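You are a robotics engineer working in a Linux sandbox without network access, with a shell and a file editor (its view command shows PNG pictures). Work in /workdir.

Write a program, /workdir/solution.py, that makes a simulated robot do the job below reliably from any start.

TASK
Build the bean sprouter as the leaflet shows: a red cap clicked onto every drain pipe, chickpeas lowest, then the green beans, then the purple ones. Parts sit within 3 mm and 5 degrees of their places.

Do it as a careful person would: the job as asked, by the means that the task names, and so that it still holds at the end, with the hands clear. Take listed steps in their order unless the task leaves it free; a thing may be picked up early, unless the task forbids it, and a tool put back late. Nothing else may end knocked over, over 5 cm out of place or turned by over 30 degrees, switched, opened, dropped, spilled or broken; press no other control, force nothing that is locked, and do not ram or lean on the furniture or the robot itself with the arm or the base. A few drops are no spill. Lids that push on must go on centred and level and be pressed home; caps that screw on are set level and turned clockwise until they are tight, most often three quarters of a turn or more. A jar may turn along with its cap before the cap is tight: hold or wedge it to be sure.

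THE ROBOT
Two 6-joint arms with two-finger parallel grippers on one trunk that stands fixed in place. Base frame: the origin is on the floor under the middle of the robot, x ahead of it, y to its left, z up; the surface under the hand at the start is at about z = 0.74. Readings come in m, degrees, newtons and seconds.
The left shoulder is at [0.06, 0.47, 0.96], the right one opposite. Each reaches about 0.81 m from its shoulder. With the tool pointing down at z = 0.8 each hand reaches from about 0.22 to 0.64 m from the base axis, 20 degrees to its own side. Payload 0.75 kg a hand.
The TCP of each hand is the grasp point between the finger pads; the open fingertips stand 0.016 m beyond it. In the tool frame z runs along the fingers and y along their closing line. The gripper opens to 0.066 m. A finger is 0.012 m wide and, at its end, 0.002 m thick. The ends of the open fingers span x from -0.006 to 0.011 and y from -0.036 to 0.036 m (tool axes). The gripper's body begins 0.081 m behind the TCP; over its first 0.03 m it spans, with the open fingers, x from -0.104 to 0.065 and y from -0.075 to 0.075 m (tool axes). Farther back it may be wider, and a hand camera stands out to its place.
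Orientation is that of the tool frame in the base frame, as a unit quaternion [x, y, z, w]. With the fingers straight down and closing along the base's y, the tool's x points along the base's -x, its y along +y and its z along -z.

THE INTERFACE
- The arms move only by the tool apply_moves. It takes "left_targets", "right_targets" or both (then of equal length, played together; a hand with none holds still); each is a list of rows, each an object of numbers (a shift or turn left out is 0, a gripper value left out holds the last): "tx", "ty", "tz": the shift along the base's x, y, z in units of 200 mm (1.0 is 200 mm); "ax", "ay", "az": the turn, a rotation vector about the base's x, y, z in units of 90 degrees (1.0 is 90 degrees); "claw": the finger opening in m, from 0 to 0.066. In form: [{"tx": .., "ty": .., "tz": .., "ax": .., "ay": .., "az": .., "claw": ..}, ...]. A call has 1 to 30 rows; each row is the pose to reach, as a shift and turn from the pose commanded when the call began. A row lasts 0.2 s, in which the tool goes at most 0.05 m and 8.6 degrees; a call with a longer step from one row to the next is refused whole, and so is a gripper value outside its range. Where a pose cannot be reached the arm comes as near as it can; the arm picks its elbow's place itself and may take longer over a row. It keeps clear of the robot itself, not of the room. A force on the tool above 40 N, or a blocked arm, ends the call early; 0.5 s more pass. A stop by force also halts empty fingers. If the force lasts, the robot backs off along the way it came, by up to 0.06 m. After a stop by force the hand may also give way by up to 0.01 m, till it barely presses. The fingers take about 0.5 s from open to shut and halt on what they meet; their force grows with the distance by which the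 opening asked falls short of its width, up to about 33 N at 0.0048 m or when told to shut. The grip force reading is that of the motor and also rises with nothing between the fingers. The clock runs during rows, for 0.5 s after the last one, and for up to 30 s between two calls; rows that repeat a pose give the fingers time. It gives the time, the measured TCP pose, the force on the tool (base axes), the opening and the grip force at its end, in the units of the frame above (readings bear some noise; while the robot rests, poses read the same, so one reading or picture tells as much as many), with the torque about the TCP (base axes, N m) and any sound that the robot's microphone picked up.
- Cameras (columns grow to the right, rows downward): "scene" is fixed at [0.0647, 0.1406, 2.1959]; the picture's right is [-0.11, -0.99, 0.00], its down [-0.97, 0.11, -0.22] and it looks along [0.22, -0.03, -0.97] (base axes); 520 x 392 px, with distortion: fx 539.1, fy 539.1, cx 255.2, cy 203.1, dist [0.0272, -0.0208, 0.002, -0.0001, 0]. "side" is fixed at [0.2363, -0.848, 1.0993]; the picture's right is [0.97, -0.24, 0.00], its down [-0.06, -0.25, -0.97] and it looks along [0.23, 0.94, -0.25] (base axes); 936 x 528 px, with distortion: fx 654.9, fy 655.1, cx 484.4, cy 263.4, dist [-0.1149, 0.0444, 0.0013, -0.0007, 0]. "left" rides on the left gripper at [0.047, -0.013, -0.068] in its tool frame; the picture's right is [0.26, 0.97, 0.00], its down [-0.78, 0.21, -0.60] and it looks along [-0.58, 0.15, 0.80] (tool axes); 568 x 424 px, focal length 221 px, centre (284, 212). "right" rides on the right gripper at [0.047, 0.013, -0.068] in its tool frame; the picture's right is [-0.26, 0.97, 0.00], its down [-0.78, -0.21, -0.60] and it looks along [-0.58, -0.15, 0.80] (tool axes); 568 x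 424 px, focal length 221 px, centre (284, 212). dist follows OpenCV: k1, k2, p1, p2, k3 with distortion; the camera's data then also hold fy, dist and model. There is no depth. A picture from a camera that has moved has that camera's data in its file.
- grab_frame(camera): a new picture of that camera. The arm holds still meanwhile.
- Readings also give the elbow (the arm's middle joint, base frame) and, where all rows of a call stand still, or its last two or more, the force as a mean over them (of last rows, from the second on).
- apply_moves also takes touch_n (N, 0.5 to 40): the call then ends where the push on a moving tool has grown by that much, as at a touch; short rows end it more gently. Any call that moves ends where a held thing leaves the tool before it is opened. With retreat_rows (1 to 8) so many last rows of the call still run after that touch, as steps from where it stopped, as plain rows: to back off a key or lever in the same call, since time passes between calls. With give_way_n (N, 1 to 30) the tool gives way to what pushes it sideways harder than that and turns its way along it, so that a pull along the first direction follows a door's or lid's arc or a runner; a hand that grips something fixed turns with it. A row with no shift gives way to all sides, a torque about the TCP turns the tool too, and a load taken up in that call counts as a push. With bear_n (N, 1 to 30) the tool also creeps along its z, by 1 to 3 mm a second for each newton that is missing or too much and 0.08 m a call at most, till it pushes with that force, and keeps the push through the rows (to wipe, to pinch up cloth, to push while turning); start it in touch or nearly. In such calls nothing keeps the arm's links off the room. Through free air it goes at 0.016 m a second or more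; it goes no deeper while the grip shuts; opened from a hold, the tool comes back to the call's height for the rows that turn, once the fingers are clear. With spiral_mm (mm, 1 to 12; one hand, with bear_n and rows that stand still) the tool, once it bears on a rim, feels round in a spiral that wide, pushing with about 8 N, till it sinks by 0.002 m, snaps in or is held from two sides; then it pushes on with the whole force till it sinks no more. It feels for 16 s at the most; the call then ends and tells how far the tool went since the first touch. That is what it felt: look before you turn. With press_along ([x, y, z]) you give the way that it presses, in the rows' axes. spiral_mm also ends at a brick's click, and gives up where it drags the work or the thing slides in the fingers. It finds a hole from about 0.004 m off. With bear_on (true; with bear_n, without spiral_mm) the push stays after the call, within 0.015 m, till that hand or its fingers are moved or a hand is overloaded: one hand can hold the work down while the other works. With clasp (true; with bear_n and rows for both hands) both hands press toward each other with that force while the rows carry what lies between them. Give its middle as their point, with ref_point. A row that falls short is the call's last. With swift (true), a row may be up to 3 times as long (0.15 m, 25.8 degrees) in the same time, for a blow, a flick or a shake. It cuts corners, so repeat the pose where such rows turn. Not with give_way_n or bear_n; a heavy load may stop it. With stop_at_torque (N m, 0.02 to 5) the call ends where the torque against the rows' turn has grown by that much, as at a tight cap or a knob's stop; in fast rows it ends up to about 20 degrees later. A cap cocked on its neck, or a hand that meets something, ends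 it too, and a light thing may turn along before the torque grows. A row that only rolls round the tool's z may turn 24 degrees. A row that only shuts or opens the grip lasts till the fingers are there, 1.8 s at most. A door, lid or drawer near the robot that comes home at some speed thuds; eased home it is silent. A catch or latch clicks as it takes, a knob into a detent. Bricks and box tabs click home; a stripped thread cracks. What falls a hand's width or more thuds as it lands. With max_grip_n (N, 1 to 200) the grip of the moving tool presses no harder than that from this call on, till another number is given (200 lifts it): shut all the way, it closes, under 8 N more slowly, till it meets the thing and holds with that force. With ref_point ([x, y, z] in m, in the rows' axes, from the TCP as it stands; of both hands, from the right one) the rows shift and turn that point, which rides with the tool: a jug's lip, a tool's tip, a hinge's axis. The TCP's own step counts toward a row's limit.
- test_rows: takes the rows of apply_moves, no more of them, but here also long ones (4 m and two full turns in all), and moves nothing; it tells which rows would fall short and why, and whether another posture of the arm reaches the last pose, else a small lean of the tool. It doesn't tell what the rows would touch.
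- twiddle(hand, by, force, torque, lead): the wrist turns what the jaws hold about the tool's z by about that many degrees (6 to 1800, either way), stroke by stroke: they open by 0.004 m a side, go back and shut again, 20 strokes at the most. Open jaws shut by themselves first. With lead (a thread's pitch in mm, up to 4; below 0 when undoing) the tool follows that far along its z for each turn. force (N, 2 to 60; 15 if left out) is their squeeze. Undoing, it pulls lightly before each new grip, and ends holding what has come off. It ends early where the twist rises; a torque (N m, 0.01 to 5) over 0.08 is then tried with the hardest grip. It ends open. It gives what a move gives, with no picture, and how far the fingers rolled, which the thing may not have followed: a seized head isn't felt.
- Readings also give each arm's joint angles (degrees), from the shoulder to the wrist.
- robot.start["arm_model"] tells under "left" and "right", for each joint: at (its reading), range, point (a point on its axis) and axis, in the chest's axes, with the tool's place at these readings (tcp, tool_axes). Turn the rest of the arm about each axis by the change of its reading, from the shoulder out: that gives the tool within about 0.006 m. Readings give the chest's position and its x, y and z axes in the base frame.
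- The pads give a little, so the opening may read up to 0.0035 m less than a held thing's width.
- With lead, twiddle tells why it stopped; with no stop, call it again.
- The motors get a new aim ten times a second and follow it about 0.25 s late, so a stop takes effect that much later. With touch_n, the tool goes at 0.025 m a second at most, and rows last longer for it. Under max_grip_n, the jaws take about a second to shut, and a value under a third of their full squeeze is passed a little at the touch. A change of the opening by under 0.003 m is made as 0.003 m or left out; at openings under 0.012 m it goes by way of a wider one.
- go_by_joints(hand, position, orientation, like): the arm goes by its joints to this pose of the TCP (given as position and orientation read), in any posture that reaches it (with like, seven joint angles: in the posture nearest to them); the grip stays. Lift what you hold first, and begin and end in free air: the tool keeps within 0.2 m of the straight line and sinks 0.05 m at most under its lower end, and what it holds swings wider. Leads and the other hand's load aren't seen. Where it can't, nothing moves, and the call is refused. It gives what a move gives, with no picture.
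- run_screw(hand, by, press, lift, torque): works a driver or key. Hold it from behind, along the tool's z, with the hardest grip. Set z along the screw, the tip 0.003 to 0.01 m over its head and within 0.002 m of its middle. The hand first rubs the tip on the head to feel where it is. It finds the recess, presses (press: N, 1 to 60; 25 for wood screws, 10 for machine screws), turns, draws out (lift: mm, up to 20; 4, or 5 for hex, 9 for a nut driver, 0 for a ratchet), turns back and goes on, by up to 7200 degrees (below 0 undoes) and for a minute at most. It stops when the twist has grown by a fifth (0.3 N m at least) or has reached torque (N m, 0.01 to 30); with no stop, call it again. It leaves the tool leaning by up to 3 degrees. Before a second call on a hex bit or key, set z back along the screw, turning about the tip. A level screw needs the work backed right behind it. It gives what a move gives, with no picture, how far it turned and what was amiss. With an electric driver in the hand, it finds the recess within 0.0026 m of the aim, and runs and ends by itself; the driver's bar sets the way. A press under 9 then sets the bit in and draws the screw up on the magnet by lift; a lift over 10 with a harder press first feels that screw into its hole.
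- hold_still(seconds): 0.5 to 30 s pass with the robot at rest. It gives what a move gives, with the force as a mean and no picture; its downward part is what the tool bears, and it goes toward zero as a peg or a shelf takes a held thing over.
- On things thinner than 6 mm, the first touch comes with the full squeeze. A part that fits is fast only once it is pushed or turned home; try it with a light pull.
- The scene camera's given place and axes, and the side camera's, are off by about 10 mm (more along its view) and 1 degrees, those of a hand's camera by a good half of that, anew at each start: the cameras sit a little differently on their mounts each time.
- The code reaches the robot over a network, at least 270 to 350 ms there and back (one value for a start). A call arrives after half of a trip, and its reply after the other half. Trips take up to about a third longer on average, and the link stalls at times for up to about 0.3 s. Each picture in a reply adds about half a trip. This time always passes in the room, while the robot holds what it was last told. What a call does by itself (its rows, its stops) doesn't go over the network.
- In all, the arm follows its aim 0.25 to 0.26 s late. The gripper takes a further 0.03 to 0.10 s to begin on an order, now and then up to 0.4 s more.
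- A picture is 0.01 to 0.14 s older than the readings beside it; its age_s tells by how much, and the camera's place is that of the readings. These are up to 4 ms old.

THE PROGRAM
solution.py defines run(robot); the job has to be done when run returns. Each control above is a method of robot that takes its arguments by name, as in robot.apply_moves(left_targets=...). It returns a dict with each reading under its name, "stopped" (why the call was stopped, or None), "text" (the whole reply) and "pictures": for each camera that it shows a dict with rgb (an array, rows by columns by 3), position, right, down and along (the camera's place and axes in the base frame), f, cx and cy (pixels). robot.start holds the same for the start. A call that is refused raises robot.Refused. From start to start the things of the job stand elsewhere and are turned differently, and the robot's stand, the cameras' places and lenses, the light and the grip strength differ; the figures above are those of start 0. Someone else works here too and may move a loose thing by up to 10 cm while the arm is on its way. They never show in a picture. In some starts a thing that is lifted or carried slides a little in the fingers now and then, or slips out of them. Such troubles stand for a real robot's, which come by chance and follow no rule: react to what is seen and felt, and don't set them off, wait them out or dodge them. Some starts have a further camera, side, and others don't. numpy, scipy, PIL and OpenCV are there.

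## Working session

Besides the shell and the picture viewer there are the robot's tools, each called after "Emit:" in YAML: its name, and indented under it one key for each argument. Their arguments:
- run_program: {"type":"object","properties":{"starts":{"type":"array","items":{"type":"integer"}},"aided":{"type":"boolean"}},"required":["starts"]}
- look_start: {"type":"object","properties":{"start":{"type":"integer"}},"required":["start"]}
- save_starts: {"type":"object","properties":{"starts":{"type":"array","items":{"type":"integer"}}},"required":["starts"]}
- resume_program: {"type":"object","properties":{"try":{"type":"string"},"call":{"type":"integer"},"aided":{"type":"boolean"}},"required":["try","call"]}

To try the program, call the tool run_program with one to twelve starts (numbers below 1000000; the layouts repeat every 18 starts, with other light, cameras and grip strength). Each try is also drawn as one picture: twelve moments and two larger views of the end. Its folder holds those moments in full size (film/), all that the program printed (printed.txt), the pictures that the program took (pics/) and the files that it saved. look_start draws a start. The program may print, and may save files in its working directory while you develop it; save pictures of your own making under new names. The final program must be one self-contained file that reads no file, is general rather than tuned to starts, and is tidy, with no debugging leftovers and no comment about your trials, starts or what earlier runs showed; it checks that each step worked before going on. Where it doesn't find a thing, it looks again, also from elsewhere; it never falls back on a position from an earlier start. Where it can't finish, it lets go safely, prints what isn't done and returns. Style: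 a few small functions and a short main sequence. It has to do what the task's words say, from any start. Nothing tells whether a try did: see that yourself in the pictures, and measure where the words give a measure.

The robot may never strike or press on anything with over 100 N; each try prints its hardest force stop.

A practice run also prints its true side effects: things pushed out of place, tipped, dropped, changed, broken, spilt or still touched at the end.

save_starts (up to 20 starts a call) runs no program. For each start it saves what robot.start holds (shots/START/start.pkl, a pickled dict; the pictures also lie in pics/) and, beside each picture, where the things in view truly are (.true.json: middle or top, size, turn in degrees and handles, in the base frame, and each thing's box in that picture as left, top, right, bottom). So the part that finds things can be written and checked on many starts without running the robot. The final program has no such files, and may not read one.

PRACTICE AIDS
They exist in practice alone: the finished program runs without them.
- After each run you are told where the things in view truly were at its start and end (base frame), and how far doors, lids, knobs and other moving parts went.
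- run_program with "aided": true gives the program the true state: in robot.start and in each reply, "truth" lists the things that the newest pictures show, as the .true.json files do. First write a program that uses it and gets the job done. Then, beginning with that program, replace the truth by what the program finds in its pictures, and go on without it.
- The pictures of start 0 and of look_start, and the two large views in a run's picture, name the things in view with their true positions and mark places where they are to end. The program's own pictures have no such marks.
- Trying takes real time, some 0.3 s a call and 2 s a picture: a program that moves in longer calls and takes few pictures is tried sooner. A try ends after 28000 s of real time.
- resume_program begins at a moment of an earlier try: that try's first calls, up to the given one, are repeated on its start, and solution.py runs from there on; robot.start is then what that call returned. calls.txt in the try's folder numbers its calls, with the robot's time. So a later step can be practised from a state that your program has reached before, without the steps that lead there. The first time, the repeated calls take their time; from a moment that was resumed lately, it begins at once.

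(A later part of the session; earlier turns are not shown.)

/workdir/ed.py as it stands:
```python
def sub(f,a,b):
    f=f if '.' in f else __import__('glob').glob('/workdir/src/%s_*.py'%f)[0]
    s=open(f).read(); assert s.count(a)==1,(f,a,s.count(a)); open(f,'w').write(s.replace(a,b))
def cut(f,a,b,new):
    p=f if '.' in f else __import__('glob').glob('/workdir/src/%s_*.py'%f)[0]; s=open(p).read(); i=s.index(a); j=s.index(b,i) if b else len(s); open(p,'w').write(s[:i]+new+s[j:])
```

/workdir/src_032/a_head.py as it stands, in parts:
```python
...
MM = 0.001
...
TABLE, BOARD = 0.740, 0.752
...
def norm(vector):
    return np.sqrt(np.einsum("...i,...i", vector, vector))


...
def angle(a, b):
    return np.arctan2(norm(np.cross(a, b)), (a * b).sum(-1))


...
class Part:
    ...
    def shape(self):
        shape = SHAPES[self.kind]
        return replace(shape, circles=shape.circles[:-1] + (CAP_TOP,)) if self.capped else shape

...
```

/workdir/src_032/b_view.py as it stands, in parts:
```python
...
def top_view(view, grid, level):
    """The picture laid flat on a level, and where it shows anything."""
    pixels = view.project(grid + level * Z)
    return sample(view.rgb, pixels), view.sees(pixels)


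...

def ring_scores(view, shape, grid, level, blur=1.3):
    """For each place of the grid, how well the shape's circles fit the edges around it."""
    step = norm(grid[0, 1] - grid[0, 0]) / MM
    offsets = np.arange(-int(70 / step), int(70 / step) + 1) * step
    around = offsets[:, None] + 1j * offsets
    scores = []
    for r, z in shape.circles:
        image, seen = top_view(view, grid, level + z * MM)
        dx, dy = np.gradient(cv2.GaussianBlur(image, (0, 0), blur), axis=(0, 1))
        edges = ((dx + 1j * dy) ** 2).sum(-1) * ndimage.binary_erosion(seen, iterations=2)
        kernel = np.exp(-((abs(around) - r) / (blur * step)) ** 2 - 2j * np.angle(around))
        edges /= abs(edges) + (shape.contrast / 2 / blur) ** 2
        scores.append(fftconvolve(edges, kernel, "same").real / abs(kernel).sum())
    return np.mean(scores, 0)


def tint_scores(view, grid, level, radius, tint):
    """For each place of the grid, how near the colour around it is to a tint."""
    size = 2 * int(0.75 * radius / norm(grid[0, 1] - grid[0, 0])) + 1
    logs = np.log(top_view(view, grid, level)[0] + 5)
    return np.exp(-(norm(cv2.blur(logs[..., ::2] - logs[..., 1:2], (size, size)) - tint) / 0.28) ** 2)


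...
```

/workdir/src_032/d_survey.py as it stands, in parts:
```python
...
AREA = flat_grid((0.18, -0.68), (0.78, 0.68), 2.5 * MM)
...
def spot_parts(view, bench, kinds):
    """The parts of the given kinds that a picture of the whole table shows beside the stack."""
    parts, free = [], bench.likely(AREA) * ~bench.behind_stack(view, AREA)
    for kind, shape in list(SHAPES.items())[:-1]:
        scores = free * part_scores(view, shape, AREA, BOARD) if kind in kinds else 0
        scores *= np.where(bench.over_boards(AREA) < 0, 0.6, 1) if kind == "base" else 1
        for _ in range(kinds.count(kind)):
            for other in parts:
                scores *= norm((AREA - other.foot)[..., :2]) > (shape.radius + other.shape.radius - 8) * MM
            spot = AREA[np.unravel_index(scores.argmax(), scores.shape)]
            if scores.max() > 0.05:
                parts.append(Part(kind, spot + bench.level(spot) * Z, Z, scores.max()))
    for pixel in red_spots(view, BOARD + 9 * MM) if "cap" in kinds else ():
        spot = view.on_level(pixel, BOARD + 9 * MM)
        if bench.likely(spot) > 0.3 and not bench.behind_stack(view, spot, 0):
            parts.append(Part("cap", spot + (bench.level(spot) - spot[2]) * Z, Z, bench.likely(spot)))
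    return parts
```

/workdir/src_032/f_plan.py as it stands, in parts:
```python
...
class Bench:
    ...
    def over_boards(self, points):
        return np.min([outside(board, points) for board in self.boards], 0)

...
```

```bash
cd /workdir && cat src/h_hand*
```

```text
# ---------------------------------------------------------------- picking and placing

@dataclass
class Grip:
    """Where a part is pinched (r, z), how far from the fingertips, and how thick it is there, in mm."""
    r: float
    z: float
    pad: float
    width: float
    play: float


WALL, HUB = Grip(54.5, 32, 12, 3, 24), Grip(0, 23, 6, 30, 14)
KNOB, SIDES = Grip(0, 29, 8, 26, 16), Grip(0, 16, 7, 18, 12)
GRIPS = {**dict.fromkeys(BOWLS, WALL), **dict.fromkeys(SIEVES, HUB), "lid": KNOB, "cap": SIDES}
SNUG = 0.55
TILTS = 0, 10, -10, 20, -20, 28, -28, 35, -35, 42, -42, 47


def hold(tilt, pad):
    """The tool's pose for pinching a point some way from the fingertips."""
    return downward(tilt) @ shift((pad * MM - TIP) * Z)


def grasps(part):
    """Sets of tool poses that hold the part in one way each, with that way's cost."""
    grip, lying = GRIPS[part.kind], 30 * DEG < part.lean < 150 * DEG
    if part.kind == "cap" and part.lean > 30 * DEG:
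        middle, pad = (13, 4.5) if lying else (10, 6)
        frames = part.frame @ shift(middle * MM * Z) @ spin(Y, -part.lean) @ ring(4 if lying else 24)
        sets = frames[:, None] if lying else [frames]
    else:
        frames, pad = part.frame @ ring(36) @ shift(np.array([0, grip.r, grip.z]) * MM), grip.pad
        sets = [frames @ side for side in ring(2 if grip.r else 1)]
    yield from ((frames @ hold(tilt, pad), (tilt / 35) ** 2) for tilt in TILTS for frames in sets)
    for askew in (0, 22, 45, 68) if part.kind == "cap" and lying else ():
        for off in flat_grid((-4, -4), (5, 5), 4).reshape(-1, 3):
            aside, cost = spin(Z, askew * DEG) @ shift(off * MM), 1 + 1.3 * (askew > 0) + norm(off) / 8
            yield from ((frames @ aside @ hold(tilt, pad), cost) for frames in sets for tilt in (0, 20, -20))


def opening(held, share=1.0):
    """How far the fingers open for a part, given in the tool's frame; a cap may be pinched any way round."""
    grip, across = GRIPS[held.kind], abs(held.axis[1]) * (held.kind == "cap")
    return (grip.width * np.sqrt(1.001 - across ** 2) + held.shape.height * across + share * grip.play) * MM


def plan_landing(arm, bench, held, berths, costs, skip=None, limit=WORST):
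    """The least cost and the tool's pose for setting a held part into one of the berths."""
    points, room = hand_points(opening(held, SNUG))
    return choose(arm, bench, berths @ inv(held.frame), costs, (points, room / 2), skip, limit=limit)


def plan_grasp(bench, part, berths, costs, limit=WORST):
    """The cost, arm and tool's pose for taking a part so that it can go into one of the berths."""
    best = WORST, None, None
    for arm in sorted(bench.arms, key=lambda arm: arm.reach(part.foot)):
        for poses, cost in grasps(part) if arm.reach(part.foot) < 0.85 else ():
            if cost < limit:
                held = part.moved(inv(poses[0]))
                cost, pose = choose(arm, bench, poses, cost, hand_points(opening(held)), part, limit=limit)
            if cost < limit:
                cost += plan_landing(arm, bench, held, berths, costs, part, limit - cost)[0]
            if cost < limit:
                limit, best = cost, (cost, arm, pose)
    return best


def gripping(arm):
    return arm.held is not None and 0.2 * GRIPS[arm.held.kind].width < arm.width / MM < GRIPS[arm.held.kind].width + 9


def fit_held(view, guess, spread):
    if guess.kind == "cap":
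        return fit_cap(view, cap_edge(view, guess.middle), guess, np.r_[[spread] * 3, [spread / 0.02] * 2])[0]
    return fit_round(view, guess, (spread, spread, spread / 0.06))


def measure_held(arm, view, doubt):
    """Finds how the part sits in the fingers, where it may have slid; gives it as it stands in the room."""
    guess = arm.held.moved(arm.pose)
    fit, slid = fit_held(view, guess, doubt), fit_held(view, guess, 3 * doubt)
    if fit.quality < FAIR or slid.quality > fit.quality + (0.25 if guess.kind == "cap" else 0.03):
        fit = slid
    if fit.quality < FAIR or not gripping(arm):
        raise Failed(f"the {guess.kind} is not in the hand")
    arm.held = fit.moved(inv(arm.pose))
    return fit


def pinch(arm, bench, part, pose):
    """Checks from above that the part is still there and takes hold of it with the tool at the pose."""
    arm.claw, planned = OPEN, replace(part)
    travel(arm, bench, shift(LIFT * Z) @ pose)
    if not refit(arm, bench, part, 3 * MM, 3 * DEG):
        raise Failed(f"the {part.kind} has moved")
    if angle(part.axis, planned.axis) > 20 * DEG:
        raise Turned(f"the {part.kind} has turned")
    arm.claw, pose = opening(planned.moved(inv(pose))), planned.onto(part) @ pose
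    arm.slide(shift(0.02 * Z) @ pose)
    arm.settle(shift(0.02 * Z) @ pose, 2.5 * MM)
    arm.slide(pose, 6 * MM)
    if origin(arm.pose)[2] > origin(pose)[2] + 5 * MM:
        bench.snags.extend(carry(pose, TIP * Z + np.outer([0.5, -0.5], Y) * arm.claw))
        raise Failed(f"the fingers do not get down to the {part.kind}")
    arm.settle(shift(-1.5 * MM * Z) @ pose, 1.5 * MM)
    arm.grip(0.0)
    arm.held, arm.source = part.moved(inv(arm.pose)), arm.pose
    bench.loose.remove(part)


def pick(arm, bench, part, pose):
    pinch(arm, bench, part, pose)
    arm.slide(shift(LIFT * Z) @ arm.pose)
    measure_held(arm, arm.look(), 3 * MM)


def hover(arm, bench, berths, costs, height):
    """Brings the held part to a height over one of the berths; gives that berth and the tool's pose for it."""
    pose = plan_landing(arm, bench, arm.held, berths, costs, limit=np.inf)[1]
    if pose is None:
        raise Failed(f"no room to set the {arm.held.kind} down")
    travel(arm, bench, shift(LIFT * Z) @ pose)
    arm.slide(shift(height * Z) @ pose)
    return arm.held.moved(pose), pose


def aligned(arm, pose, berth):
    """The tool's pose near the given one that puts the part, as it is now held, into the berth."""
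    return arm.held.moved(pose).onto(berth) @ pose


def release(arm, bench, share=1.0):
    """Opens the fingers and draws them up; gives the part where it should now be."""
    part, wide, arm.held = arm.held.moved(arm.pose), opening(arm.held, share), None
    bench.loose.append(part)
    arm.grip(wide)
    arm.slide(shift(LIFT * Z) @ arm.pose)
    return part


def drag(bench, part, site):
    """Slides a part that is too heavy to lift at arm's length over the table to a site."""
    way, plans = shift(np.outer([0.3, 0.65, 1], site - part.foot)), []
    for arm in bench.arms:
        for poses, cost in grasps(part):
            hand = hand_points(opening(part.moved(inv(poses[0]))))
            cost += np.max([strain(arm, move @ poses) + bench.crowding(move @ poses, hand, part) for move in way], 0)
            plans.append((*choose(arm, bench, poses, cost, hand, part), arm))
    _, pose, arm = min(plans, key=lambda plan: plan[0])
    if pose is None:
        raise Failed(f"no way to take the {part.kind}")
    pinch(arm, bench, part, pose)
    goal = part.onto(Part(part.kind, site, Z)) @ arm.pose
    arm.slide(shift((part.foot[2] - site[2] + 4 * MM) * Z) @ goal, learn=False)
    arm.slide(goal, learn=False)
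    return arm, release(arm, bench)
```

```bash
cd /workdir && cat src/i_task*
```

```text
# ---------------------------------------------------------------- the job

STEPS = ["base", "tier", "cap", "chickpea sieve", "tier", "cap", "green sieve",
         "tier", "cap", "purple sieve", "tank", "cap", "lid"]
ON_RIM = {"base": 39, "tier": 38, "tank": 38}
UPRIGHT, PLAY, LOW_STACK = 0.7 * DEG, 1.3 * MM, 7
INSIDE = "cap", *SIEVES


def flat_spots(bench, part, room):
    """Places where the part stands flat on the table or a board, with some room around it."""
    spots, radius = flat_grid((0.26, -0.5), (0.6, 0.5), 0.005).reshape(-1, 3), part.shape.radius * MM
    spots[:, 2] = bench.level(spots)
    free = (abs(bench.over_boards(spots)) > radius + 0.015) & (spots[:, 0] > bench.front + radius - 0.025)
    free &= (norm(spots[:, None] - bench.pegs).min(1) > radius + 0.025) & (bench.likely(spots) > 0.95)
    for other in bench.loose + bench.stack:
        if other is not part:
            free &= norm((spots - other.middle)[:, :2]) > radius + other.shape.radius * MM + room
    return spots[free]


def seat_for(bench, kind):
    """Where the next part is to end on the stack."""
    rise = 4 if kind in INSIDE else ON_RIM[bench.bowl.kind]
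    return Part(kind, bench.bowl.foot + rise * MM * Z, Z)


def seated(bench, part):
    """Whether the part, as it was last seen, is in the next seat."""
    off = part.middle - seat_for(bench, part.kind).middle
    if part.kind == "cap":
        return norm(off[:2]) < 5 * MM and part.lean < 10 * DEG
    return norm(off[:2]) < 6 * MM and abs(off[2]) < 4.5 * MM and part.lean < 2.1 * DEG


def resting(kind, leans):
    """Poses in which a part that leans by these angles hangs just over a spot."""
    shape, leans = SHAPES[kind], np.array(leans) * DEG
    heights = shape.height / 2 * abs(np.cos(leans)) + shape.radius * abs(np.sin(leans)) + 0.5
    return shift(np.outer(heights * MM, Z)) @ spin(Y, leans) @ shift(-shape.height / 2 * MM * Z)


def halfway_spots(bench, part, giver):
    """A few free spots that suit the giving arm, as poses, with the costs of going on from there."""
    spots, seat = flat_spots(bench, part, 0.02), seat_for(bench, part.kind)
    room = np.min([other.distance(spots) for other in bench.loose + bench.stack if other is not part], 0)
    costs = (giver.reach(spots) / 0.62) ** 8 + np.exp(1 - room / 0.04) + np.exp((bench.front - spots[:, 0]) / 0.05)
    chosen = []
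    for taker in bench.arms * 4:
        further = np.array([costs + (taker.reach(spots) / 0.52) ** 8]
                           + [np.where(norm(spots - spots[other]) < 0.04, np.inf, 0) for other in chosen])
        if taker.reach(seat.foot) < 0.68 and np.isfinite(further.sum(0)).any():
            chosen.append(further.sum(0).argmin())
    if not chosen:
        raise Failed(f"no free spot for the {part.kind}")
    onward = [plan_grasp(bench, Part(part.kind, spot, Z), seat.frame @ ring(36), 0)[0] for spot in spots[chosen]]
    costs = onward + costs[chosen] / 4
    return product(shift(spots[chosen]), ring(24)), np.repeat(costs - costs.min(), 24)


def halfway_berths(bench, part, giver):
    """Sets of berths on the way to the stack, with costs: first standing, then (a cap) lying handily."""
    spots, costs = halfway_spots(bench, part, giver)
    leans = {0: 0, 8: 0.3, 16: 1.3, 22: 4} if part.kind == "cap" else {0: 0}
    yield product(spots, resting(part.kind, [*leans]), ring(2)), np.add.outer(costs, [*leans.values()]).repeat(2)
    if part.kind == "cap":
        holds = product(spots, shift(0.022 * Z), [downward(40), spin(Z, np.pi) @ downward(-40)])
        ease = strain(giver, holds) + bench.crowding(holds, hand_points(0.03), part)
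        costs, leans = costs + 2 * ease.reshape(-1, 2).min(1), {90: 0, 105: 0.4, 120: 1.4, 180: 2.5}
        berths = product(spots, spin(Z, np.pi), resting("cap", [*leans]), ring(2))
        yield berths, np.add.outer(costs, [*leans.values()]).repeat(2)


def set_aside(arm, bench, berths, costs):
    """Sets the held part gently into one of the berths; gives it where it should now be.
    Where the fingers leave no room for that, it is let go just over one."""
    berths, costs = product(shift(np.outer([0, 3, 6], Z) * MM), berths), np.add.outer([0, 4, 6], costs).ravel()
    berth, pose = hover(arm, bench, berths, costs, 20 * MM)
    with suppress(Failed):
        measure_held(arm, arm.look(), 1.5 * MM)
    pose = aligned(arm, pose, berth)
    arm.slide(shift(8 * MM * Z) @ pose)
    arm.slide(pose, 4 * MM, learn=False)
    return release(arm, bench)


def relay(bench, part):
    """Moves the part to a free spot: a cap onto its mouth, or, where that is far harder, to be stood up next."""
    plan, limit = None, WORST
    for berths, costs in halfway_berths(bench, part, bench.nearest(part)):
        cost, arm, pose = plan_grasp(bench, part, berths, costs, limit)
        if arm:
            plan, limit = (arm, pose, berths, costs), cost - 3
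    if plan is None:
        raise Failed(f"no way to take the {part.kind}")
    arm, pose, berths, costs = plan
    pick(arm, bench, part, pose)
    part = set_aside(arm, bench, berths, costs)
    if not locate(bench, part, 0.04):
        raise Failed(f"the {part.kind} is not where it was set down")
    return arm, part


def move_stack(bench, bowl):
    """Puts the stack under its uppermost bowl as that has been seen."""
    move = (bowl.top - bench.bowl.top) * [1, 1, 0]
    for part in bench.stack:
        part.foot = part.foot + move


def sight_stack(bench, arm=None):
    """Looks where the stack stands, if need be all around its last place; in the end a faint fit will do."""
    for within, least in (4 * MM, GOOD), (0.11, GOOD), (4 * MM, FAIR):
        bowl = replace(bench.bowl)
        if locate(bench, bowl, within, arm, UPRIGHT, least) and abs(bowl.foot - bench.bowl.foot)[2] < 8 * MM:
            move_stack(bench, bowl)
            if within < 0.01:
                return bench.bowl.foot
    raise Failed("the stack is not to be found")


def note_sway(bench, arm):
    """Sights the stack with both arms, the given one last, and shares out the way that its top has gone
    between the play of its bowls and a slide of the base, which a low stack takes along more easily."""
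    places = []
    with suppress(Failed):
        places.append(sight_stack(bench, bench.other(arm)))
    place = np.mean(places + [sight_stack(bench, arm)], 0)
    way = (place - bench.anchor) * [1, 1, 0]
    play = PLAY * sum(part.kind in BOWLS for part in bench.stack[1:])
    share = (0.7 if len(bench.stack) <= LOW_STACK else 1) * (norm(way) < play + 6 * MM)
    bench.sway = unit(way) * min(norm(way), play) * share
    bench.anchor = place - bench.sway


def line_up(arm, bench):
    """Sees the held part and the bowl below it in one picture; tells whether nothing is amiss with the bowl."""
    view = arm.look()
    held = measure_held(arm, view, 1.5 * MM)
    rim = bench.bowl.outline(36)[0][:1]
    if np.mean(view.sees(view.project(rim)) & ~held.hides(rim, view.eye)) < 0.4:
        return True
    bowl = fit_round(view, bench.bowl, (2.5 * MM, 1.5 * MM, UPRIGHT), held)
    there = bowl.quality > (FAIR if norm(bowl.top - bench.bowl.top) < 3 * MM else GOOD)
    if there:
        move_stack(bench, bowl)
    return there


def approach(arm, bench):
    """Holds the part over the stack, which is sighted anew if it does not show; gives the pose for the seat."""
    kind, bench.visited = arm.held.kind, True
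    for sighted in (False, True):
        _, pose = hover(arm, bench, seat_for(bench, kind).frame @ ring(36), 0, (32 if kind in INSIDE else 42) * MM)
        if line_up(arm, bench) or sighted:
            return aligned(arm, pose, seat_for(bench, kind))
        sight_stack(bench, arm)


def push_on(arm, bench):
    """Lowers the held cap until it slips over the pipe, then pushes until it clicks; gives the seat's pose."""
    for _ in range(4):
        pose = approach(arm, bench)
        arm.slide(shift(19 * MM * Z) @ pose)
        arm.slide(shift(4 * MM * Z) @ pose, 3 * MM, learn=False)
        if origin(arm.pose)[2] < origin(pose)[2] + 9 * MM:
            arm.press(pose, (12, 18, 22))
            return pose
        arm.slide(shift(32 * MM * Z) @ pose)
    raise Failed("the cap does not go over the pipe")


def lower_in(arm, bench):
    """Lowers the held part with a wobble that lets it find its seat; gives the seat's pose."""
    inside, pose = arm.held.kind in INSIDE, approach(arm, bench)
    arm.settle(shift((22 if inside else 10) * MM * Z) @ pose, 1.5 * MM)
    arm.nestle(shift(-1 * MM * Z) @ pose, (0.4 if inside else 0.9) * DEG)
    return pose


def centre(arm, spot):
    """Eases the seated part to a spot. Ever smaller circles of a sieve or the lid draw the bowls under it in line."""
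    for within in (1 * MM, 1.5 * MM):
        if norm(arm.short_of(spot) * [1, 1, 0.3]) > within:
            arm.nestle(shift(arm.short_of(spot)) @ arm.pose, 0.4 * DEG)
    if arm.held.kind in (*SIEVES, "lid") and norm(arm.short_of(spot)[:2]) < 3 * MM:
        arm.nestle(arm.swung(spot), 1.1 * DEG, 10)


def mount(arm, bench):
    """Puts the held part in its seat, brings it over the middle of the base and lets go."""
    pose = push_on(arm, bench) if arm.held.kind == "cap" else lower_in(arm, bench)
    centre(arm, carry(pose, arm.held.foot) - 0.8 * bench.sway + 1 * MM * Z)
    return release(arm, bench, SNUG)


def press_home(arm, bench, cap):
    """Presses on the cap's top with the shut fingers until it clicks."""
    tilts = np.array([0, 10, -10, 20, -20, 30, -30])
    tips = downward(tilts) @ shift(np.outer(np.sign(tilts) * -4 * MM, X) - TIP * Z)
    poses = product(shift(cap.top + 2 * MM * Z), ring(24), tips)
    pose = choose(arm, bench, poses, np.tile((tilts / 20) ** 2, 24), hand_points(0), cap)[1]
    arm.claw = 0.0
    travel(arm, bench, None if pose is None else shift(0.04 * Z) @ pose)
    arm.settle(shift(6 * MM * Z) @ pose, 1 * MM)
    arm.slide(pose, 3 * MM, learn=False)
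    arm.press(shift(-2 * MM * Z) @ pose, (25, 35, 45, 55))
    arm.slide(shift(LIFT * Z) @ arm.pose)


def clicked(bench):
    return any(arm.snapped for arm in bench.arms)


def put_in(arm, bench, part, pose):
    """Takes the part with the tool at the pose and mounts it; gives it as it then stands."""
    note_sway(bench, arm)
    pick(arm, bench, part, pose)
    part = mount(arm, bench)
    looks = (5 * MM, GOOD), (0.04, GOOD), (5 * MM, FAIR)
    if part.kind == "cap" or any(locate(bench, part, within, arm, least=least) for within, least in looks):
        return part
    raise Failed(f"the {part.kind} is not on the stack")


def install(bench, part):
    """Moves the part, by way of free spots where it must, until it is seen seated or is heard to click."""
    arm, limit = None, 2 if part.kind == "cap" else WORST
    for _ in range(8):
        if part.kind == "cap" and seated(bench, part) and not clicked(bench):
            press_home(arm or bench.nearest(part), bench, part)
        if clicked(bench) if part.kind == "cap" else seated(bench, part):
            return part
        handy = part.lean < 30 * DEG and not bench.on_stack(part)
        _, arm, pose = plan_grasp(bench, part, seat_for(bench, part.kind).frame @ ring(36), 0, limit * handy)
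        with suppress(Turned):
            if arm:
                part = put_in(arm, bench, part, pose)
            else:
                arm, part = relay(bench, part)
                limit += 2 * handy
    raise Failed(f"the {part.kind} does not sit in its place")


def set_up(bench, base):
    """Brings the base to the spot on the table that both arms reach best."""
    sites = np.r_[flat_spots(bench, base, 0.012), [base.foot]]
    sites = sites[sites[:, 2] < TABLE + 6 * MM]
    site = sites[np.max([arm.reach(sites) for arm in bench.arms], 0).argmin()]
    for _ in range(3):
        if norm((base.foot - site)[:2]) < 0.02 and base.lean < 3 * DEG:
            return base
        arm, base = drag(bench, base, site)
        if not locate(bench, base, 0.04, arm):
            break
    raise Failed("the base is not where it was taken")


def overviews(bench):
    """Pictures of the table: two from the scene camera, then some from high over each side."""
    yield from (scene_view(bench) for _ in range(2))
    for arm in bench.arms:
        for x in (0.3, 0.42):
            travel(arm, bench, shift([x, 0.27 * arm.sign, 1.03]) @ downward(0))
            yield arm.look()


def find_on_stack(bench, kind):
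    """A part of the kind that a failed try has left on the stack, or None."""
    seat = seat_for(bench, kind)
    part = replace(seat)
    bench.loose = [other for other in bench.loose if not bench.on_stack(other)]
    if clicked(bench) or locate(bench, part, 0.045) and part.foot[2] > seat.foot[2] - 8 * MM:
        bench.loose.append(part)
        return part
    sight_stack(bench)
    return None


def find(bench, kind):
    """A loose part of the kind, seen from close by: the nearest to the stack, in later attempts another."""
    middle = bench.bowl.foot if bench.stack else bench.middle
    for number, view in enumerate(overviews(bench)):
        spotted = spot_parts(view, bench, STEPS[len(bench.stack):] if view.joints is None else [kind])
        known = [] if view.joints is None else bench.loose
        bench.loose = spotted + [old for old in known if all(norm(old.foot - new.foot) > 0.03 for new in spotted)]
        parts = sorted((part for part in spotted if part.kind == kind),
                       key=lambda part: norm(part.foot - middle) - part.quality)
        for part in np.roll(parts, -(bench.attempt // 2))[:number + 1]:
            if locate(bench, part, 0.03):
                return part
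            bench.loose.remove(part)
    raise Failed(f"no {kind} is to be found")


def put_down(arm, bench):
    """Sets what the hand still holds on a free spot, or else back where it came from."""
    with suppress(Failed):
        for berths, costs in halfway_berths(bench, arm.held.moved(arm.pose), arm):
            with suppress(Failed):
                if gripping(arm):
                    set_aside(arm, bench, berths, costs)
    if gripping(arm):
        travel(arm, bench, shift(LIFT * Z) @ arm.source)
        arm.slide(shift(3 * MM * Z) @ arm.source, 6 * MM, learn=False)
        release(arm, bench)


def let_go(arm, bench):
    """After trouble: draws the hand up, sets down what it still holds and opens it."""
    if not gripping(arm) or not bench.stack:
        arm.held = None
        arm.grip(min(arm.width + 0.012, OPEN))
    with suppress(Failed):
        arm.slide(shift(0.04 * Z) @ arm.pose)
    with suppress(Failed):
        if arm.held:
            put_down(arm, bench)
    arm.held = None


def record(bench, part):
    """Counts a part that is in its place to the stack."""
    bench.loose.remove(part)
    bench.stack.append(seat_for(bench, part.kind) if bench.stack else Part("base", np.r_[part.top[:2], TABLE], Z))
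    bench.bowl.capped |= part.kind == "cap"
    bench.snags, bench.visited = [], False
    for arm in bench.arms:
        arm.snapped = False


def add(bench, kind):
    """Adds a part of the kind to the stack, starting over when something goes wrong."""
    for bench.attempt in range(6):
        try:
            suspect = bench.stack and (bench.visited or bench.attempt > 1)
            part = suspect and find_on_stack(bench, kind) or find(bench, kind)
            return record(bench, install(bench, part) if bench.stack else set_up(bench, part))
        except (Failed, ValueError, bench.robot.Refused) as trouble:
            print(f"Trouble with the {kind}: {trouble}.")
            for arm in bench.arms:
                if not arm.parked:
                    let_go(arm, bench)
    raise Failed(f"the {kind} could not be put in")


def survey(bench):
    """Finds the boards and the parts in a new picture from the scene camera; gives the picture."""
    scene = scene_view(bench)
    bench.boards = list(find_boards(scene))
    bench.loose = spot_parts(scene, bench, STEPS)
    return scene


def pixels_of(parts, view):
    return view.project(np.array([[*part.foot[:2], BOARD] for part in parts]))


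def get_ready(bench):
    """Calibrates the arms and the scene camera, starting over if a part that served for this has been moved."""
    for arm in bench.arms:
        arm.park()
    for _ in range(5):
        try:
            before = survey(bench)
            marks = pixels_of(calibrate(bench, before), before)
            after = survey(bench)
            if norm(marks[:, None] - pixels_of(bench.loose, after)).min(1).max() < 2:
                return
            raise Failed("a part has been moved")
        except (Failed, ValueError) as trouble:
            print(f"Trouble with the calibration: {trouble}.")
            bench.scene_flaws = np.zeros(6)
            for arm in bench.arms:
                arm.flaws, arm.doubt = np.zeros(15), UNSURE
    raise Failed("the arms could not be calibrated")


def run(robot):
    bench = Bench(robot)
    try:
        get_ready(bench)
        for kind in STEPS:
            add(bench, kind)
    except (Failed, ValueError, robot.Refused) as trouble:
        print(f"Stopped, as {trouble}. Not done: {', '.join(STEPS[len(bench.stack):])}.")
    for arm in bench.arms:
        with suppress(Failed, robot.Refused):
            put_away(arm, bench)
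```

```bash
cd /workdir && cat t80.py; echo ------; cat t82.py; echo -----; cat t9.py; echo ----; cat ed.py; cat build.py; cat hook.py
```

```text
exec(open('dev.py').read())
def scenes(step=1):
    for o in pickle.load(open('v/scenes.pkl','rb'))[::step]:
        b=Bench.__new__(Bench); b.boards=o['boards']; b.stack=[Part(**p) for p in o['stack'] if p['kind'] in SHAPES]
        pic=dict(o['pic'],rgb=cv2.imread(o['file'])[:,:,::-1]); v=View(pic,camera_pose(pic)@displacement(o['flaws'])).balanced()
        T=[tpart(t) for t in o['truth'] if t['name'] in NAMES]
        if b.stack: T=[t for t in T if norm((t.foot-b.stack[0].foot)[:2])>.05]
        yield o,b,v,T
if __name__=='__main__' and len(sys.argv)==1:
    C=[]
    for o,b,v,T in scenes():
        sh=SHAPES['tier']; free=b.likely(AREA)*~b.behind_stack(v,AREA)
        sc=free*part_scores(v,sh,AREA,BOARD)
        for t in T:
            if t.kind not in('tier','cap'): sc*=norm((AREA-t.foot)[...,:2])>(56+t.shape.radius-16)*MM
        tiers=[t for t in T if t.kind=='tier']; r,c=peaks(sc,7,9)
        for i,j in zip(r,c):
            dist=min([norm((AREA[i,j]-t.foot)[:2]) for t in tiers]+[9])
            C.append(dict(d=o['d'],n=o['n'],ij=(i,j),s=sc[i,j],dist=dist,nt=len(tiers)))
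    pickle.dump(C,open('v/cands.pkl','wb'))
    import itertools
    M=[]
    for k,g in itertools.groupby(C,lambda c:(c['d'],c['n'])):
        g=list(g); t=[c['s'] for c in g if c['dist']<.022]; f=[c['s'] for c in g if c['dist']>.06]
        if g[0]['nt']: M.append((sorted(t)[::-1][:g[0]['nt']][-1]-max(f+[0]) if len(t)>=g[0]['nt'] else -1,k,np.round(t,2),np.round(f[:2],2)))
    M.sort(key=lambda m:m[0]); np.set_printoptions(precision=2)
    for m in M[:25]: print('%.2f'%m[0],*m[1:])
    print(len(M),np.percentile([m[0] for m in M],[5,10,25,50]))
------
import pickle,numpy as np,cv2,itertools
np.set_printoptions(precision=2,suppress=True,linewidth=200)
C=pickle.load(open('v/cands2.pkl','rb'))
o=(np.arange(73)-36)*2.5; A=o[:,None]+1j*o
def tinge(img,w,blur,soft,r=54,width=4):
    L=np.log(img[:73,:73]+5)@np.float32(w); dx,dy=np.gradient(cv2.GaussianBlur(L,(0,0),blur)); s=dx+1j*dy; s/=abs(s)+soft
    k=np.exp(-((abs(A)-r)/width)**2-1j*np.angle(A)); return (s*k).sum().real/abs(k).sum()
def margins(f):
    M=[]
    for k,g in itertools.groupby(C,lambda c:(c['d'],c['n'])):
        g=list(g); t=sorted([f(c) for c in g if c['dist']<.022])[::-1]; p=[f(c) for c in g if c['dist']>.06]
        if g[0]['nt'] and len(t)>=g[0]['nt']: M.append((t[g[0]['nt']-1]-max(p+[0]))/t[g[0]['nt']-1])
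    return np.percentile(M,[0,1,5,10,50])
print('now',margins(lambda c:c['s']))
for w in([1,-1,0],[1,0,-1],[2,-1,-1],[1,-1.5,.5],[1.2,-1,0]):
  for blur,soft in((1.3,.003),(2,.002),(2,.005)):
    for c in C: c['t']=tinge(c['img'],w,blur,soft)
    t=np.array([c['t'] for c in C if c['dist']<.012]); f=np.array([c['t'] for c in C if c['dist']>.06])
    print(w,blur,soft,'true',np.percentile(t,[0,1,10,50]),'false',np.percentile(f,[50,90,99,100]),'margin',margins(lambda c:c['s']*max(c['t'],0)),margins(lambda c:c['s']+c['t']))
-----
from scn import *
ALL=['base','tank','lid','chickpeas','green beans','purple beans']+['tier']*3+['cap']*4
Q={}; ims=[]
for d,v,T in scenes(len(sys.argv)>1):
    v.balanced(); t0=time.time(); b=Bench.__new__(Bench); b.stack=[]; b.boards=list(find_boards(v)); t1=time.time(); P=spot_parts(v,b,ALL); t2=time.time()
    true=[tpart(t) for t in T if t['name'] in NAMES]; near=lambda p:min([q for q in true if q.kind==p.kind] or [Part('cap',Z*9,Z)],key=lambda q:norm(q.middle-p.middle))
    A=np.array([p.middle for p in P]); B=np.array([near(p).middle for p in P]); z=A[:,0]+1j*A[:,1]; w=B[:,0]+1j*B[:,1]; ok=abs(z-w-np.median((z-w).real)-1j*np.median((z-w).imag))<.03
    c=np.polyfit(z[ok],w[ok],1); err=abs(np.polyval(c,z)-w)/MM
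    be=[]
    odd=[p.middle for p,e in zip(P,err) if e>20 and p.kind=='cap']+[np.r_[np.array([np.real,np.imag])[0]((complex(*q.middle[:2])-c[1])/c[0]),np.imag((complex(*q.middle[:2])-c[1])/c[0]),.76] for q in true if q.kind=='cap' and abs(np.polyval(c,z)-complex(*q.middle[:2])).min()>.02]
    for o in odd: ims.append(cv2.resize(cv2.getRectSubPix(v.rgb[...,::-1].clip(0,255).astype(np.uint8),(41,41),tuple(v.project(o))),None,fx=6,fy=6,interpolation=0))
    for t in T:
        if 'board' in t['name']:
            p=min(b.boards,key=lambda p:norm(origin(p)[:2]-t['centre'][:2])); be+=[abs(np.polyval(c,p[0,3]+1j*p[1,3])-complex(*t['centre'][:2]))/MM,(rotvec(p)[2]+np.angle(c[0]))/DEG-t['yaw']-90]
    print(d[-8:],len(P),'max %.0f'%err[err<20].max(),'bad',[(p.kind,round(e),round(float(p.quality),2)) for p,e in zip(P,err) if e>20],'board',np.round(be,1),'%.1f %.1f'%(t1-t0,t2-t1))
    print('      second',{k[:4]:round(float(min(p.quality for p in P2 if p.kind==k)/min(p.quality for p in P if p.kind==k)),2) for k in ALL[:7]}) if 0 else 0
    sec={}
    for k in ALL[:7]:
        sc=part_scores(v,SHAPES[k],AREA,BOARD)*b.likely(AREA); order=list(SHAPES)
        for p in P:
            if p.kind!='cap' and order.index(p.kind)<=order.index(k): sc*=norm((AREA-p.foot)[...,:2])>(p.shape.radius+35)*MM
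        Q.setdefault('false '+k,[]).append(sc.max()) if 'shot' not in d else 0
    if 'shot' not in d:
        for p in P: Q.setdefault(p.kind,[]).append(p.quality)
print({k:np.percentile(q,[0,50,100]).round(2).tolist() for k,q in Q.items()})

if ims: mont(ims,'v/m.png',6)
----
def sub(f,a,b):
    f=f if '.' in f else __import__('glob').glob('/workdir/src/%s_*.py'%f)[0]
    s=open(f).read(); assert s.count(a)==1,(f,a,s.count(a)); open(f,'w').write(s.replace(a,b))
def cut(f,a,b,new):
    p=f if '.' in f else __import__('glob').glob('/workdir/src/%s_*.py'%f)[0]; s=open(p).read(); i=s.index(a); j=s.index(b,i) if b else len(s); open(p,'w').write(s[:i]+new+s[j:])
import glob,sys
s=''.join(open(f).read() for f in sorted(glob.glob('/workdir/src/*.py')))
for f in sys.argv[1:]: s+='\n\n'+open(f).read()
open('/workdir/solution.py','w').write(s); compile(s,'solution.py','exec'); print(len(s.splitlines()),'lines')
# dev only
import pickle, time, traceback, copy, sys
np.set_printoptions(linewidth=200,suppress=True,precision=1)
NAMES={'sprouter base':'base','sprouter tier':'tier','water tank':'tank','chickpea sieve':'chickpea sieve','mung bean sieve':'green sieve','adzuki bean sieve':'purple sieve','sprouter lid':'lid','siphon cap':'cap'}
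CAP=[900]; LOG=[]; CALLS=[]; MOVES=[]; TRUTH=[None]; EXTRA={}; SNAP={}; TRACE=[]; SPY=[None]; T0=time.time()
def say(*a):
    s=SPY[0]; line='%d|%.0f '%((s.n,s.t) if s else (0,0))+' '.join('%.2f'%x if isinstance(x,(float,np.floating)) else str(x) for x in a); TRACE.append(line)
    if s: open('trace.txt','a').write(line+'\n')
def tpart(t):
    k=NAMES[t['name']]; c=np.array(t['centre']); tilt=t.get('tilt',0)
    if k=='cap' or tilt>3 or 'foot_top_z' not in t:
        a=(spin(Z,t.get('yaw',0)*DEG)@spin(Y,tilt*DEG))[:3,2] if k=='cap' else Z.copy()
        return Part(k,c-a*SHAPES[k].height*MM/2,a,tilt)
    return Part(k,c-Z*SHAPES[k].height*MM/2,Z.copy(),tilt)
def true(p):
    c=[tpart(t) for t in TRUTH[0] or [] if NAMES.get(t['name'])==p.kind]
    c=min(c,key=lambda q:norm(q.middle-p.middle),default=None)
    return c if c and norm(c.middle-p.middle)<.12 else None
def vs(p):
    t=true(p); return '%s %s lean %.1f q %.2f'%(p.kind,(p.middle/MM).round(),p.lean/DEG,p.quality)+(' err %s tilt %d'%((p.middle-t.middle)/MM,t.quality) if t else '')
class Spy:
    def __init__(s,robot): s.robot=robot; s.start=robot.start; s.Refused=robot.Refused; s.n=0; s.t=0; s.tag=''; TRUTH[0]=robot.start.get('truth'); SPY[0]=s
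    def __getattr__(s,name):
        def call(**kw):
            if s.n>CAP[0]: raise KeyError('call cap')
            s.n+=1; r=getattr(s.robot,name)(**kw); s.t=r.get('t',s.t)
            if name=='grab_frame':
                p=dict(r['pictures'][kw['camera']]); p.pop('rgb')
                LOG.append(dict(n=s.n,cam=kw['camera'],pic=p,truth=r.get('truth'),tag='/'.join(f.name for f in traceback.extract_stack()[-8:] if f.name in('sight','locate','pick','hover','sight_stack','line_up','scene_view','overviews'))))
                TRUTH[0]=r.get('truth')
            else:
                odd=[l for l in r['text'].splitlines() if not l.startswith(('t:','left_','right_','chest','left joints','right joints','stops so far')) and 'joints allow' not in l]
                if r.get('stopped') or odd: say('  !!',name,r.get('stopped'),[l for l in odd if l!=r.get('stopped')])
                CALLS.append(dict(n=s.n,name=name,kw=kw,r={k:v for k,v in r.items() if k not in('pictures','text','truth')},stack=[f.name for f in traceback.extract_stack()[-16:] if f.name!='g']))
            return r
        return call
def wrap(name,after,before=None,owner=None):
    f=getattr(owner,name) if owner else globals()[name]
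    def g(*a,**k):
        t=time.process_time(); b=before(*a,**k) if before else None; r=f(*a,**k); after(r,b,time.process_time()-t,*a,**k); return r
    setattr(owner,name,g) if owner else globals().__setitem__(name,g)
def bare(p): return dict(p.__dict__) if p else None
def tilt(pose): return 'tilt %.0f'%(angle(pose[:3,2],-Z)/DEG)
def off(arm,pose): return '%s %s'%((origin(arm.pose)-origin(pose))/MM,rotvec(arm.pose@inv(pose))/DEG)
def rel(bench,p):
    a,b=true(p),bench.stack and true(bench.bowl)
    return 'TRUE rel %s tilt %d'%((a.middle-b.middle-Z*(a.shape.height-b.shape.height)*MM/2)/MM,a.quality) if a and b else ''
wrap('follow',lambda r,b,t,s,path,learn=True:MOVES.append(dict(n=s.robot.n,side=s.side,q0=b[0],path=path,lag=b[1],q=s.joints.copy(),learn=learn,held=s.held and s.held.kind,force=s.reply[s.side+'_force'])),lambda s,*a,**k:(s.joints.copy(),s.lag.copy()),Arm)
wrap('look',lambda v,b,t,s:LOG[-1].update(joints=v.joints,pose=v.pose,held=bare(s.held),tool=s.pose),None,Arm)
wrap('settle',lambda r,b,t,s,goal,w:say('   settle',s.robot.n-b,off(s,goal)),lambda s,*a:s.robot.n,Arm)
wrap('press',lambda r,b,t,s,goal,f:say('   press',s.robot.n-b,off(s,goal),s.snapped,s.width/MM),lambda s,*a:s.robot.n,Arm)
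wrap('grip',lambda r,b,t,s,o:say('   grip',o/MM,s.width/MM),None,Arm)
wrap('sight',lambda r,b,t,arm,bench,m,att,w:say(' sight',arm.side,att,r and vs(r.moved(arm.camera(arm.joints))),r and (r.moved(arm.camera(arm.joints)).middle-m.middle)/MM,'cpu',t))
def cal(places,b,t,bench,scene,spotted,p0,S):
    EXTRA['cal']=dict(spotted=spotted,places=places,S={a.side:s for a,s in S.items()})
    if sum(map(len,S.values()))%12==0: say(' adjust cpu',t,[(a.flaws/FLAWS,np.sqrt((sighting_misfit(a,a.flaws,places,S[a])**2).mean(0))) for a in bench.arms if S[a]],bench.scene_flaws/SCENE_FLAWS)
wrap('adjust',cal)
def refitted(r,b,t,arm,bench,p,w,lean,least=0): LOG[-1].update(guess=b,fit=bare(p),ok=r,within=w,levels=bench.levels(p.middle),below=bare(bench.stack and bench.bowl)); say('  refit',arm.side,r,vs(p),'moved',(p.foot-b['foot'])/MM,rel(bench,p) if bench.stack and norm((p.foot-bench.bowl.foot)[:2])<.05 else '','cpu',t)
wrap('refit',refitted,lambda arm,bench,p,w,lean,least=0:bare(p))
wrap('measure_held',lambda f,b,t,arm,v,d:say('  held',vs(f),'shift',(f.middle-b.middle)@arm.pose[:3,:3]/MM,(f.axis-b.axis)@arm.pose[:3,:3]/DEG,'w',arm.width/MM),lambda arm,v,d:arm.held.moved(arm.pose))
wrap('plan_grasp',lambda r,b,t,bench,p,*a:p in bench.loose and a[2:]!=(0,) and say('  plan',p.kind,r[0],r[1] and r[1].side,r[1] and tilt(r[2])))
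wrap('move_stack',lambda r,b,t,bench,bowl:say('  stack moved',(bench.bowl.foot-b)/MM),lambda bench,bowl:bench.bowl.foot)
def truesway(bench):
    a,b=true(bench.bowl),true(bench.stack[0]); return (a.foot-b.foot)[:2]/MM if a and b else None
wrap('note_sway',lambda r,b,t,bench,arm:say('  sway',bench.sway[:2]/MM,'true',truesway(bench)))
LAST=[None]
wrap('fit_round',lambda r,b,t,*a:LAST.__setitem__(0,r))
def lined(r,b,t,arm,bench):
    held=arm.held.moved(LOG[-1]['tool']); f=LAST[0]
    if f.kind!=bench.bowl.kind or abs(f.foot[2]-bench.bowl.foot[2])>.02: f=bench.bowl
    LOG[-1].update(fit=bare(f),guess=b); say('  line',tilt(arm.pose),r,vs(f),'moved',(f.top-Part(**b).top)/MM,rel(bench,held),'est',(held.foot-f.foot)/MM)
wrap('line_up',lined,lambda arm,bench:bare(bench.bowl))
wrap('slide',lambda r,b,t,s,goal,step=.012,learn=True:learn or say('   down',off(s,goal),s.snapped),None,Arm)
wrap('release',lambda r,b,t,arm,bench,*a:say('  release',b),lambda arm,bench,*a:(arm.held.moved(arm.pose).foot/MM,bench.stack and (arm.held.moved(arm.pose).foot-bench.bowl.foot)/MM,'F',arm.reply[arm.side+'_force']))
def snap(bench,tag):
    SNAP[bench.robot.n]=pickle.dumps(dict(tag=tag,sway=(bench.anchor,bench.sway),boards=bench.boards,scene_flaws=bench.scene_flaws,stack=[bare(p) for p in bench.stack],loose=[bare(p) for p in bench.loose],
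        arms=[{k:(bare(v) if k=='held' else [(w.free,w.focal,w.centre) for w in v] if k=='views' else v) for k,v in a.__dict__.items() if k not in('robot','reply')} for a in bench.arms])); dump(bench.robot)
def restore(robot,folder,n):
    D=pickle.loads(pickle.load(open('/workdir/runs/'+folder+'/log.pkl','rb'))['snap'][n]); b=Bench.__new__(Bench); b.robot=robot; robot.n=n; b.arms=[]; b.attempt,b.snags,b.visited=0,[],False; b.anchor,b.sway=D.get("sway",np.zeros((2,3)))
    b.boards,b.scene_flaws,b.stack,b.loose=D['boards'],D['scene_flaws'],[Part(**p) for p in D['stack']],[Part(**p) for p in D['loose']]
    for d in D['arms']:
        a=Arm.__new__(Arm); a.__dict__.update(d); a.robot=robot; a.held=a.held and Part(**a.held); a.reply=robot.start; vs_=[]
        for free,focal,centre in d['views']: v=View.__new__(View); v.free,v.focal,v.centre=free,focal,centre; vs_.append(v)
        a.views=vs_; b.arms.append(a)
    return b
wrap('add',lambda r,b,t,bench,k:say('DONE',k,'real %.0f'%(time.time()-T0)),lambda bench,k:(say('STEP',k),snap(bench,k)))
wrap('mount',lambda *a:0,lambda arm,bench:snap(bench,'mount'))
wrap('nestle',lambda r,b,t,s,goal,w,n=5:say('   down',n,off(s,goal),'F',s.reply[s.side+'_force']),None,Arm)
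def dump(spy): pickle.dump(dict(log=LOG,calls=CALLS,moves=MOVES,start={k:v for k,v in spy.start.items() if k!='pictures'},extra=EXTRA,snap=SNAP),open('log.pkl','wb'))
_print=print
def print(*a): _print(*a); say('PRINT',*a)
def devrun(f):
    def run(robot):
        spy=Spy(robot)
        try: f(spy)
        except Exception: print(traceback.format_exc()[-500:])
        dump(spy); print('calls',spy.n,'pics',len(LOG),'real %.0f'%(time.time()-T0))
    return run
run=devrun(run)
```

```bash
cd /workdir && export OMP_NUM_THREADS=1 OPENBLAS_NUM_THREADS=1 && python3 - <<'EOF'
from ed import *
cut('b','def ring_scores','def tint_scores','''def ring_means(field, grid, radius, width, order):
    """For each place of the grid, how far the complex directions on a ring around it point outward.
    With order 2, the field's angles are doubled, so that inward counts alike."""
    step = norm(grid[0, 1] - grid[0, 0])
    offsets = np.arange(-int(0.07 / step), int(0.07 / step) + 1) * step
    around = offsets[:, None] + 1j * offsets
    kernel = np.exp(-((abs(around) - radius) / (width * step)) ** 2 - 1j * order * np.angle(-around))
    return fftconvolve(field, kernel, "same").real / abs(kernel).sum()


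def ring_scores(view, shape, grid, level, blur=1.3):
    """For each place of the grid, how well the shape's circles fit the edges around it."""
    scores = []
    for r, z in shape.circles:
        image, seen = top_view(view, grid, level + z * MM)
        dx, dy = np.gradient(cv2.GaussianBlur(image, (0, 0), blur), axis=(0, 1))
        edges = ((dx + 1j * dy) ** 2).sum(-1) * ndimage.binary_erosion(seen, iterations=2)
        scores.append(ring_means(edges / (abs(edges) + (shape.contrast / 2 / blur) ** 2), grid, r * MM, blur, 2))
    return np.mean(scores, 0)


def tinge_scores(view, grid, level):
    """For each place of the grid, how plainly a clear bowl there gives a cooler tinge to what lies behind it."""
    warmth = np.log(top_view(view, grid, level + 25 * MM)[0] + 5) @ np.float32([1.2, -1, 0])
    dx, dy = np.gradient(cv2.GaussianBlur(warmth, (0, 0), 2))
    return np.clip(0.5 + 1.25 * ring_means((dx + 1j * dy) / (np.hypot(dx, dy) + 0.002), grid, 54 * MM, 1.6, 1), 0.3, 1)


''')
sub('d','''        scores *= np.where(bench.over_boards(AREA) < 0, 0.6, 1) if kind == "base" else 1
''','''        scores *= np.where(bench.over_boards(AREA) < 0, 0.6, 1) if kind == "base" else 1
        scores *= tinge_scores(view, AREA, BOARD) if shape.clear else 1
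''')
EOF
python3 build.py hook.py && cat dev.py | head -30 && sed -i "s/sc=free\*part_scores(v,sh,AREA,BOARD)/sc=free*part_scores(v,sh,AREA,BOARD)*tinge_scores(v,AREA,BOARD)/; s#v/cands.pkl#v/cands_new.pkl#" t80.py && time python3 t80.py
```

```text
1744 lines
import glob,pickle,json,sys,time
for f in sorted(glob.glob('/workdir/src/*.py'))+['/workdir/hook.py']: exec(compile(open(f).read(),f,'exec'))
import builtins; print=builtins.print
from mont import mont
def load(d):
    D=pickle.load(open(d+'/log.pkl','rb'))
    files=sorted((f for f in glob.glob(d+'/pics/*.png') if not f.split('/')[-1].startswith('000_')),key=lambda f:int(f.split('/')[-1].split('_')[0]))[-len(D['log']):]
    for e,f in zip(D['log'],files+[None]*999):
        if 'png' in e['pic']: e['pic']['rgb']=cv2.imdecode(e['pic'].pop('png'),1)
        e['dir']=d; e['file']=f
    return D
def eview(e):
    if 'rgb' not in e['pic']: e['pic']['rgb']=cv2.imread(e['file'])[:,:,::-1]
    return View(e['pic'],e['pose'] if 'pose' in e else camera_pose(e['pic']),e.get('joints'))
class Fake:
    def __init__(s,start): s.start=start
def draw(view,parts,scale=1,crop=None,points=None):
    im=cv2.resize(view.rgb[:,:,::-1].astype(np.uint8),None,fx=scale,fy=scale,interpolation=cv2.INTER_CUBIC)
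    for p in parts:
        P=p.outline(40 if p.kind!='cap' else 16)[0]; uv=view.project(P); ok=~p.hides(P,view.eye) if p.kind!='cap' else np.ones(uv.shape[:2],bool)
        for u in uv[ok]: cv2.circle(im,tuple(np.clip((u+.5)*scale-.5,-99,9999).round().astype(int)),1,(255,0,255) if p.kind!='cap' else (0,255,0),-1)
    if points is not None:
        for u in view.project(points): cv2.circle(im,tuple(np.clip((u+.5)*scale-.5,-99,9999).round().astype(int)),1,(0,255,255),-1)
    if crop is not None: im=im[max(crop[1],0)*scale:crop[3]*scale,max(crop[0],0)*scale:crop[2]*scale]
    return im
0.07 ('runs/032_start157', 219) [0.52 0.42] [0.35 0.29]
0.08 ('runs/032_start157', 154) [0.52 0.43] [0.35 0.3 ]
0.09 ('runs/032_start157', 61) [0.52 0.51 0.42] [0.34 0.29]
0.09 ('runs/032_start157', 290) [0.44] [0.34 0.3 ]
0.09 ('runs/032_start157', 380) [0.43] [0.34 0.3 ]
0.11 ('runs/025_start98', 125) [0.52 0.41] [0.3  0.21]
0.12 ('runs/025_start98', 250) [0.41] [0.29 0.21]
0.12 ('runs/025_start98', 64) [0.55 0.49 0.41] [0.29 0.23]
0.12 ('runs/025_start98', 183) [0.53 0.42] [0.29 0.2 ]
0.13 ('runs/025_start98', 302) [0.43] [0.29 0.2 ]
0.15 ('runs/031_start146', 61) [0.56 0.52 0.43] [0.28 0.19]
0.15 ('runs/025_start99', 118) [0.5  0.45] [0.3  0.21]
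0.15 ('runs/031_start146', 250) [0.44] [0.29 0.26]
0.16 ('runs/031_start146', 147) [0.56 0.44] [0.29 0.25]
0.16 ('runs/022_start85', 161) [0.65 0.43] [0.28 0.19]
0.16 ('runs/031_start146', 190) [0.56 0.45] [0.29 0.26]
0.16 ('runs/031_start146', 333) [0.45] [0.28 0.26]
0.17 ('runs/025_start99', 61) [0.52 0.49 0.46] [0.29 0.19]
0.17 ('runs/029_start116', 236) [0.45] [0.27 0.2 ]
0.17 ('runs/025_start99', 315) [0.45] [0.28 0.22]
0.18 ('runs/025_start99', 243) [0.45] [0.27 0.2 ]
0.18 ('runs/025_start99', 164) [0.48 0.46] [0.28 0.21]
0.18 ('runs/029_start116', 304) [0.45] [0.27 0.19]
0.18 ('runs/029_start116', 112) [0.61 0.45] [0.27 0.19]
0.18 ('runs/029_start116', 173) [0.61 0.45] [0.27 0.19]
338 [0.17 0.2  0.26 0.32]
real	1m37.333s
user	1m38.795s
sys	0m4.818s
```

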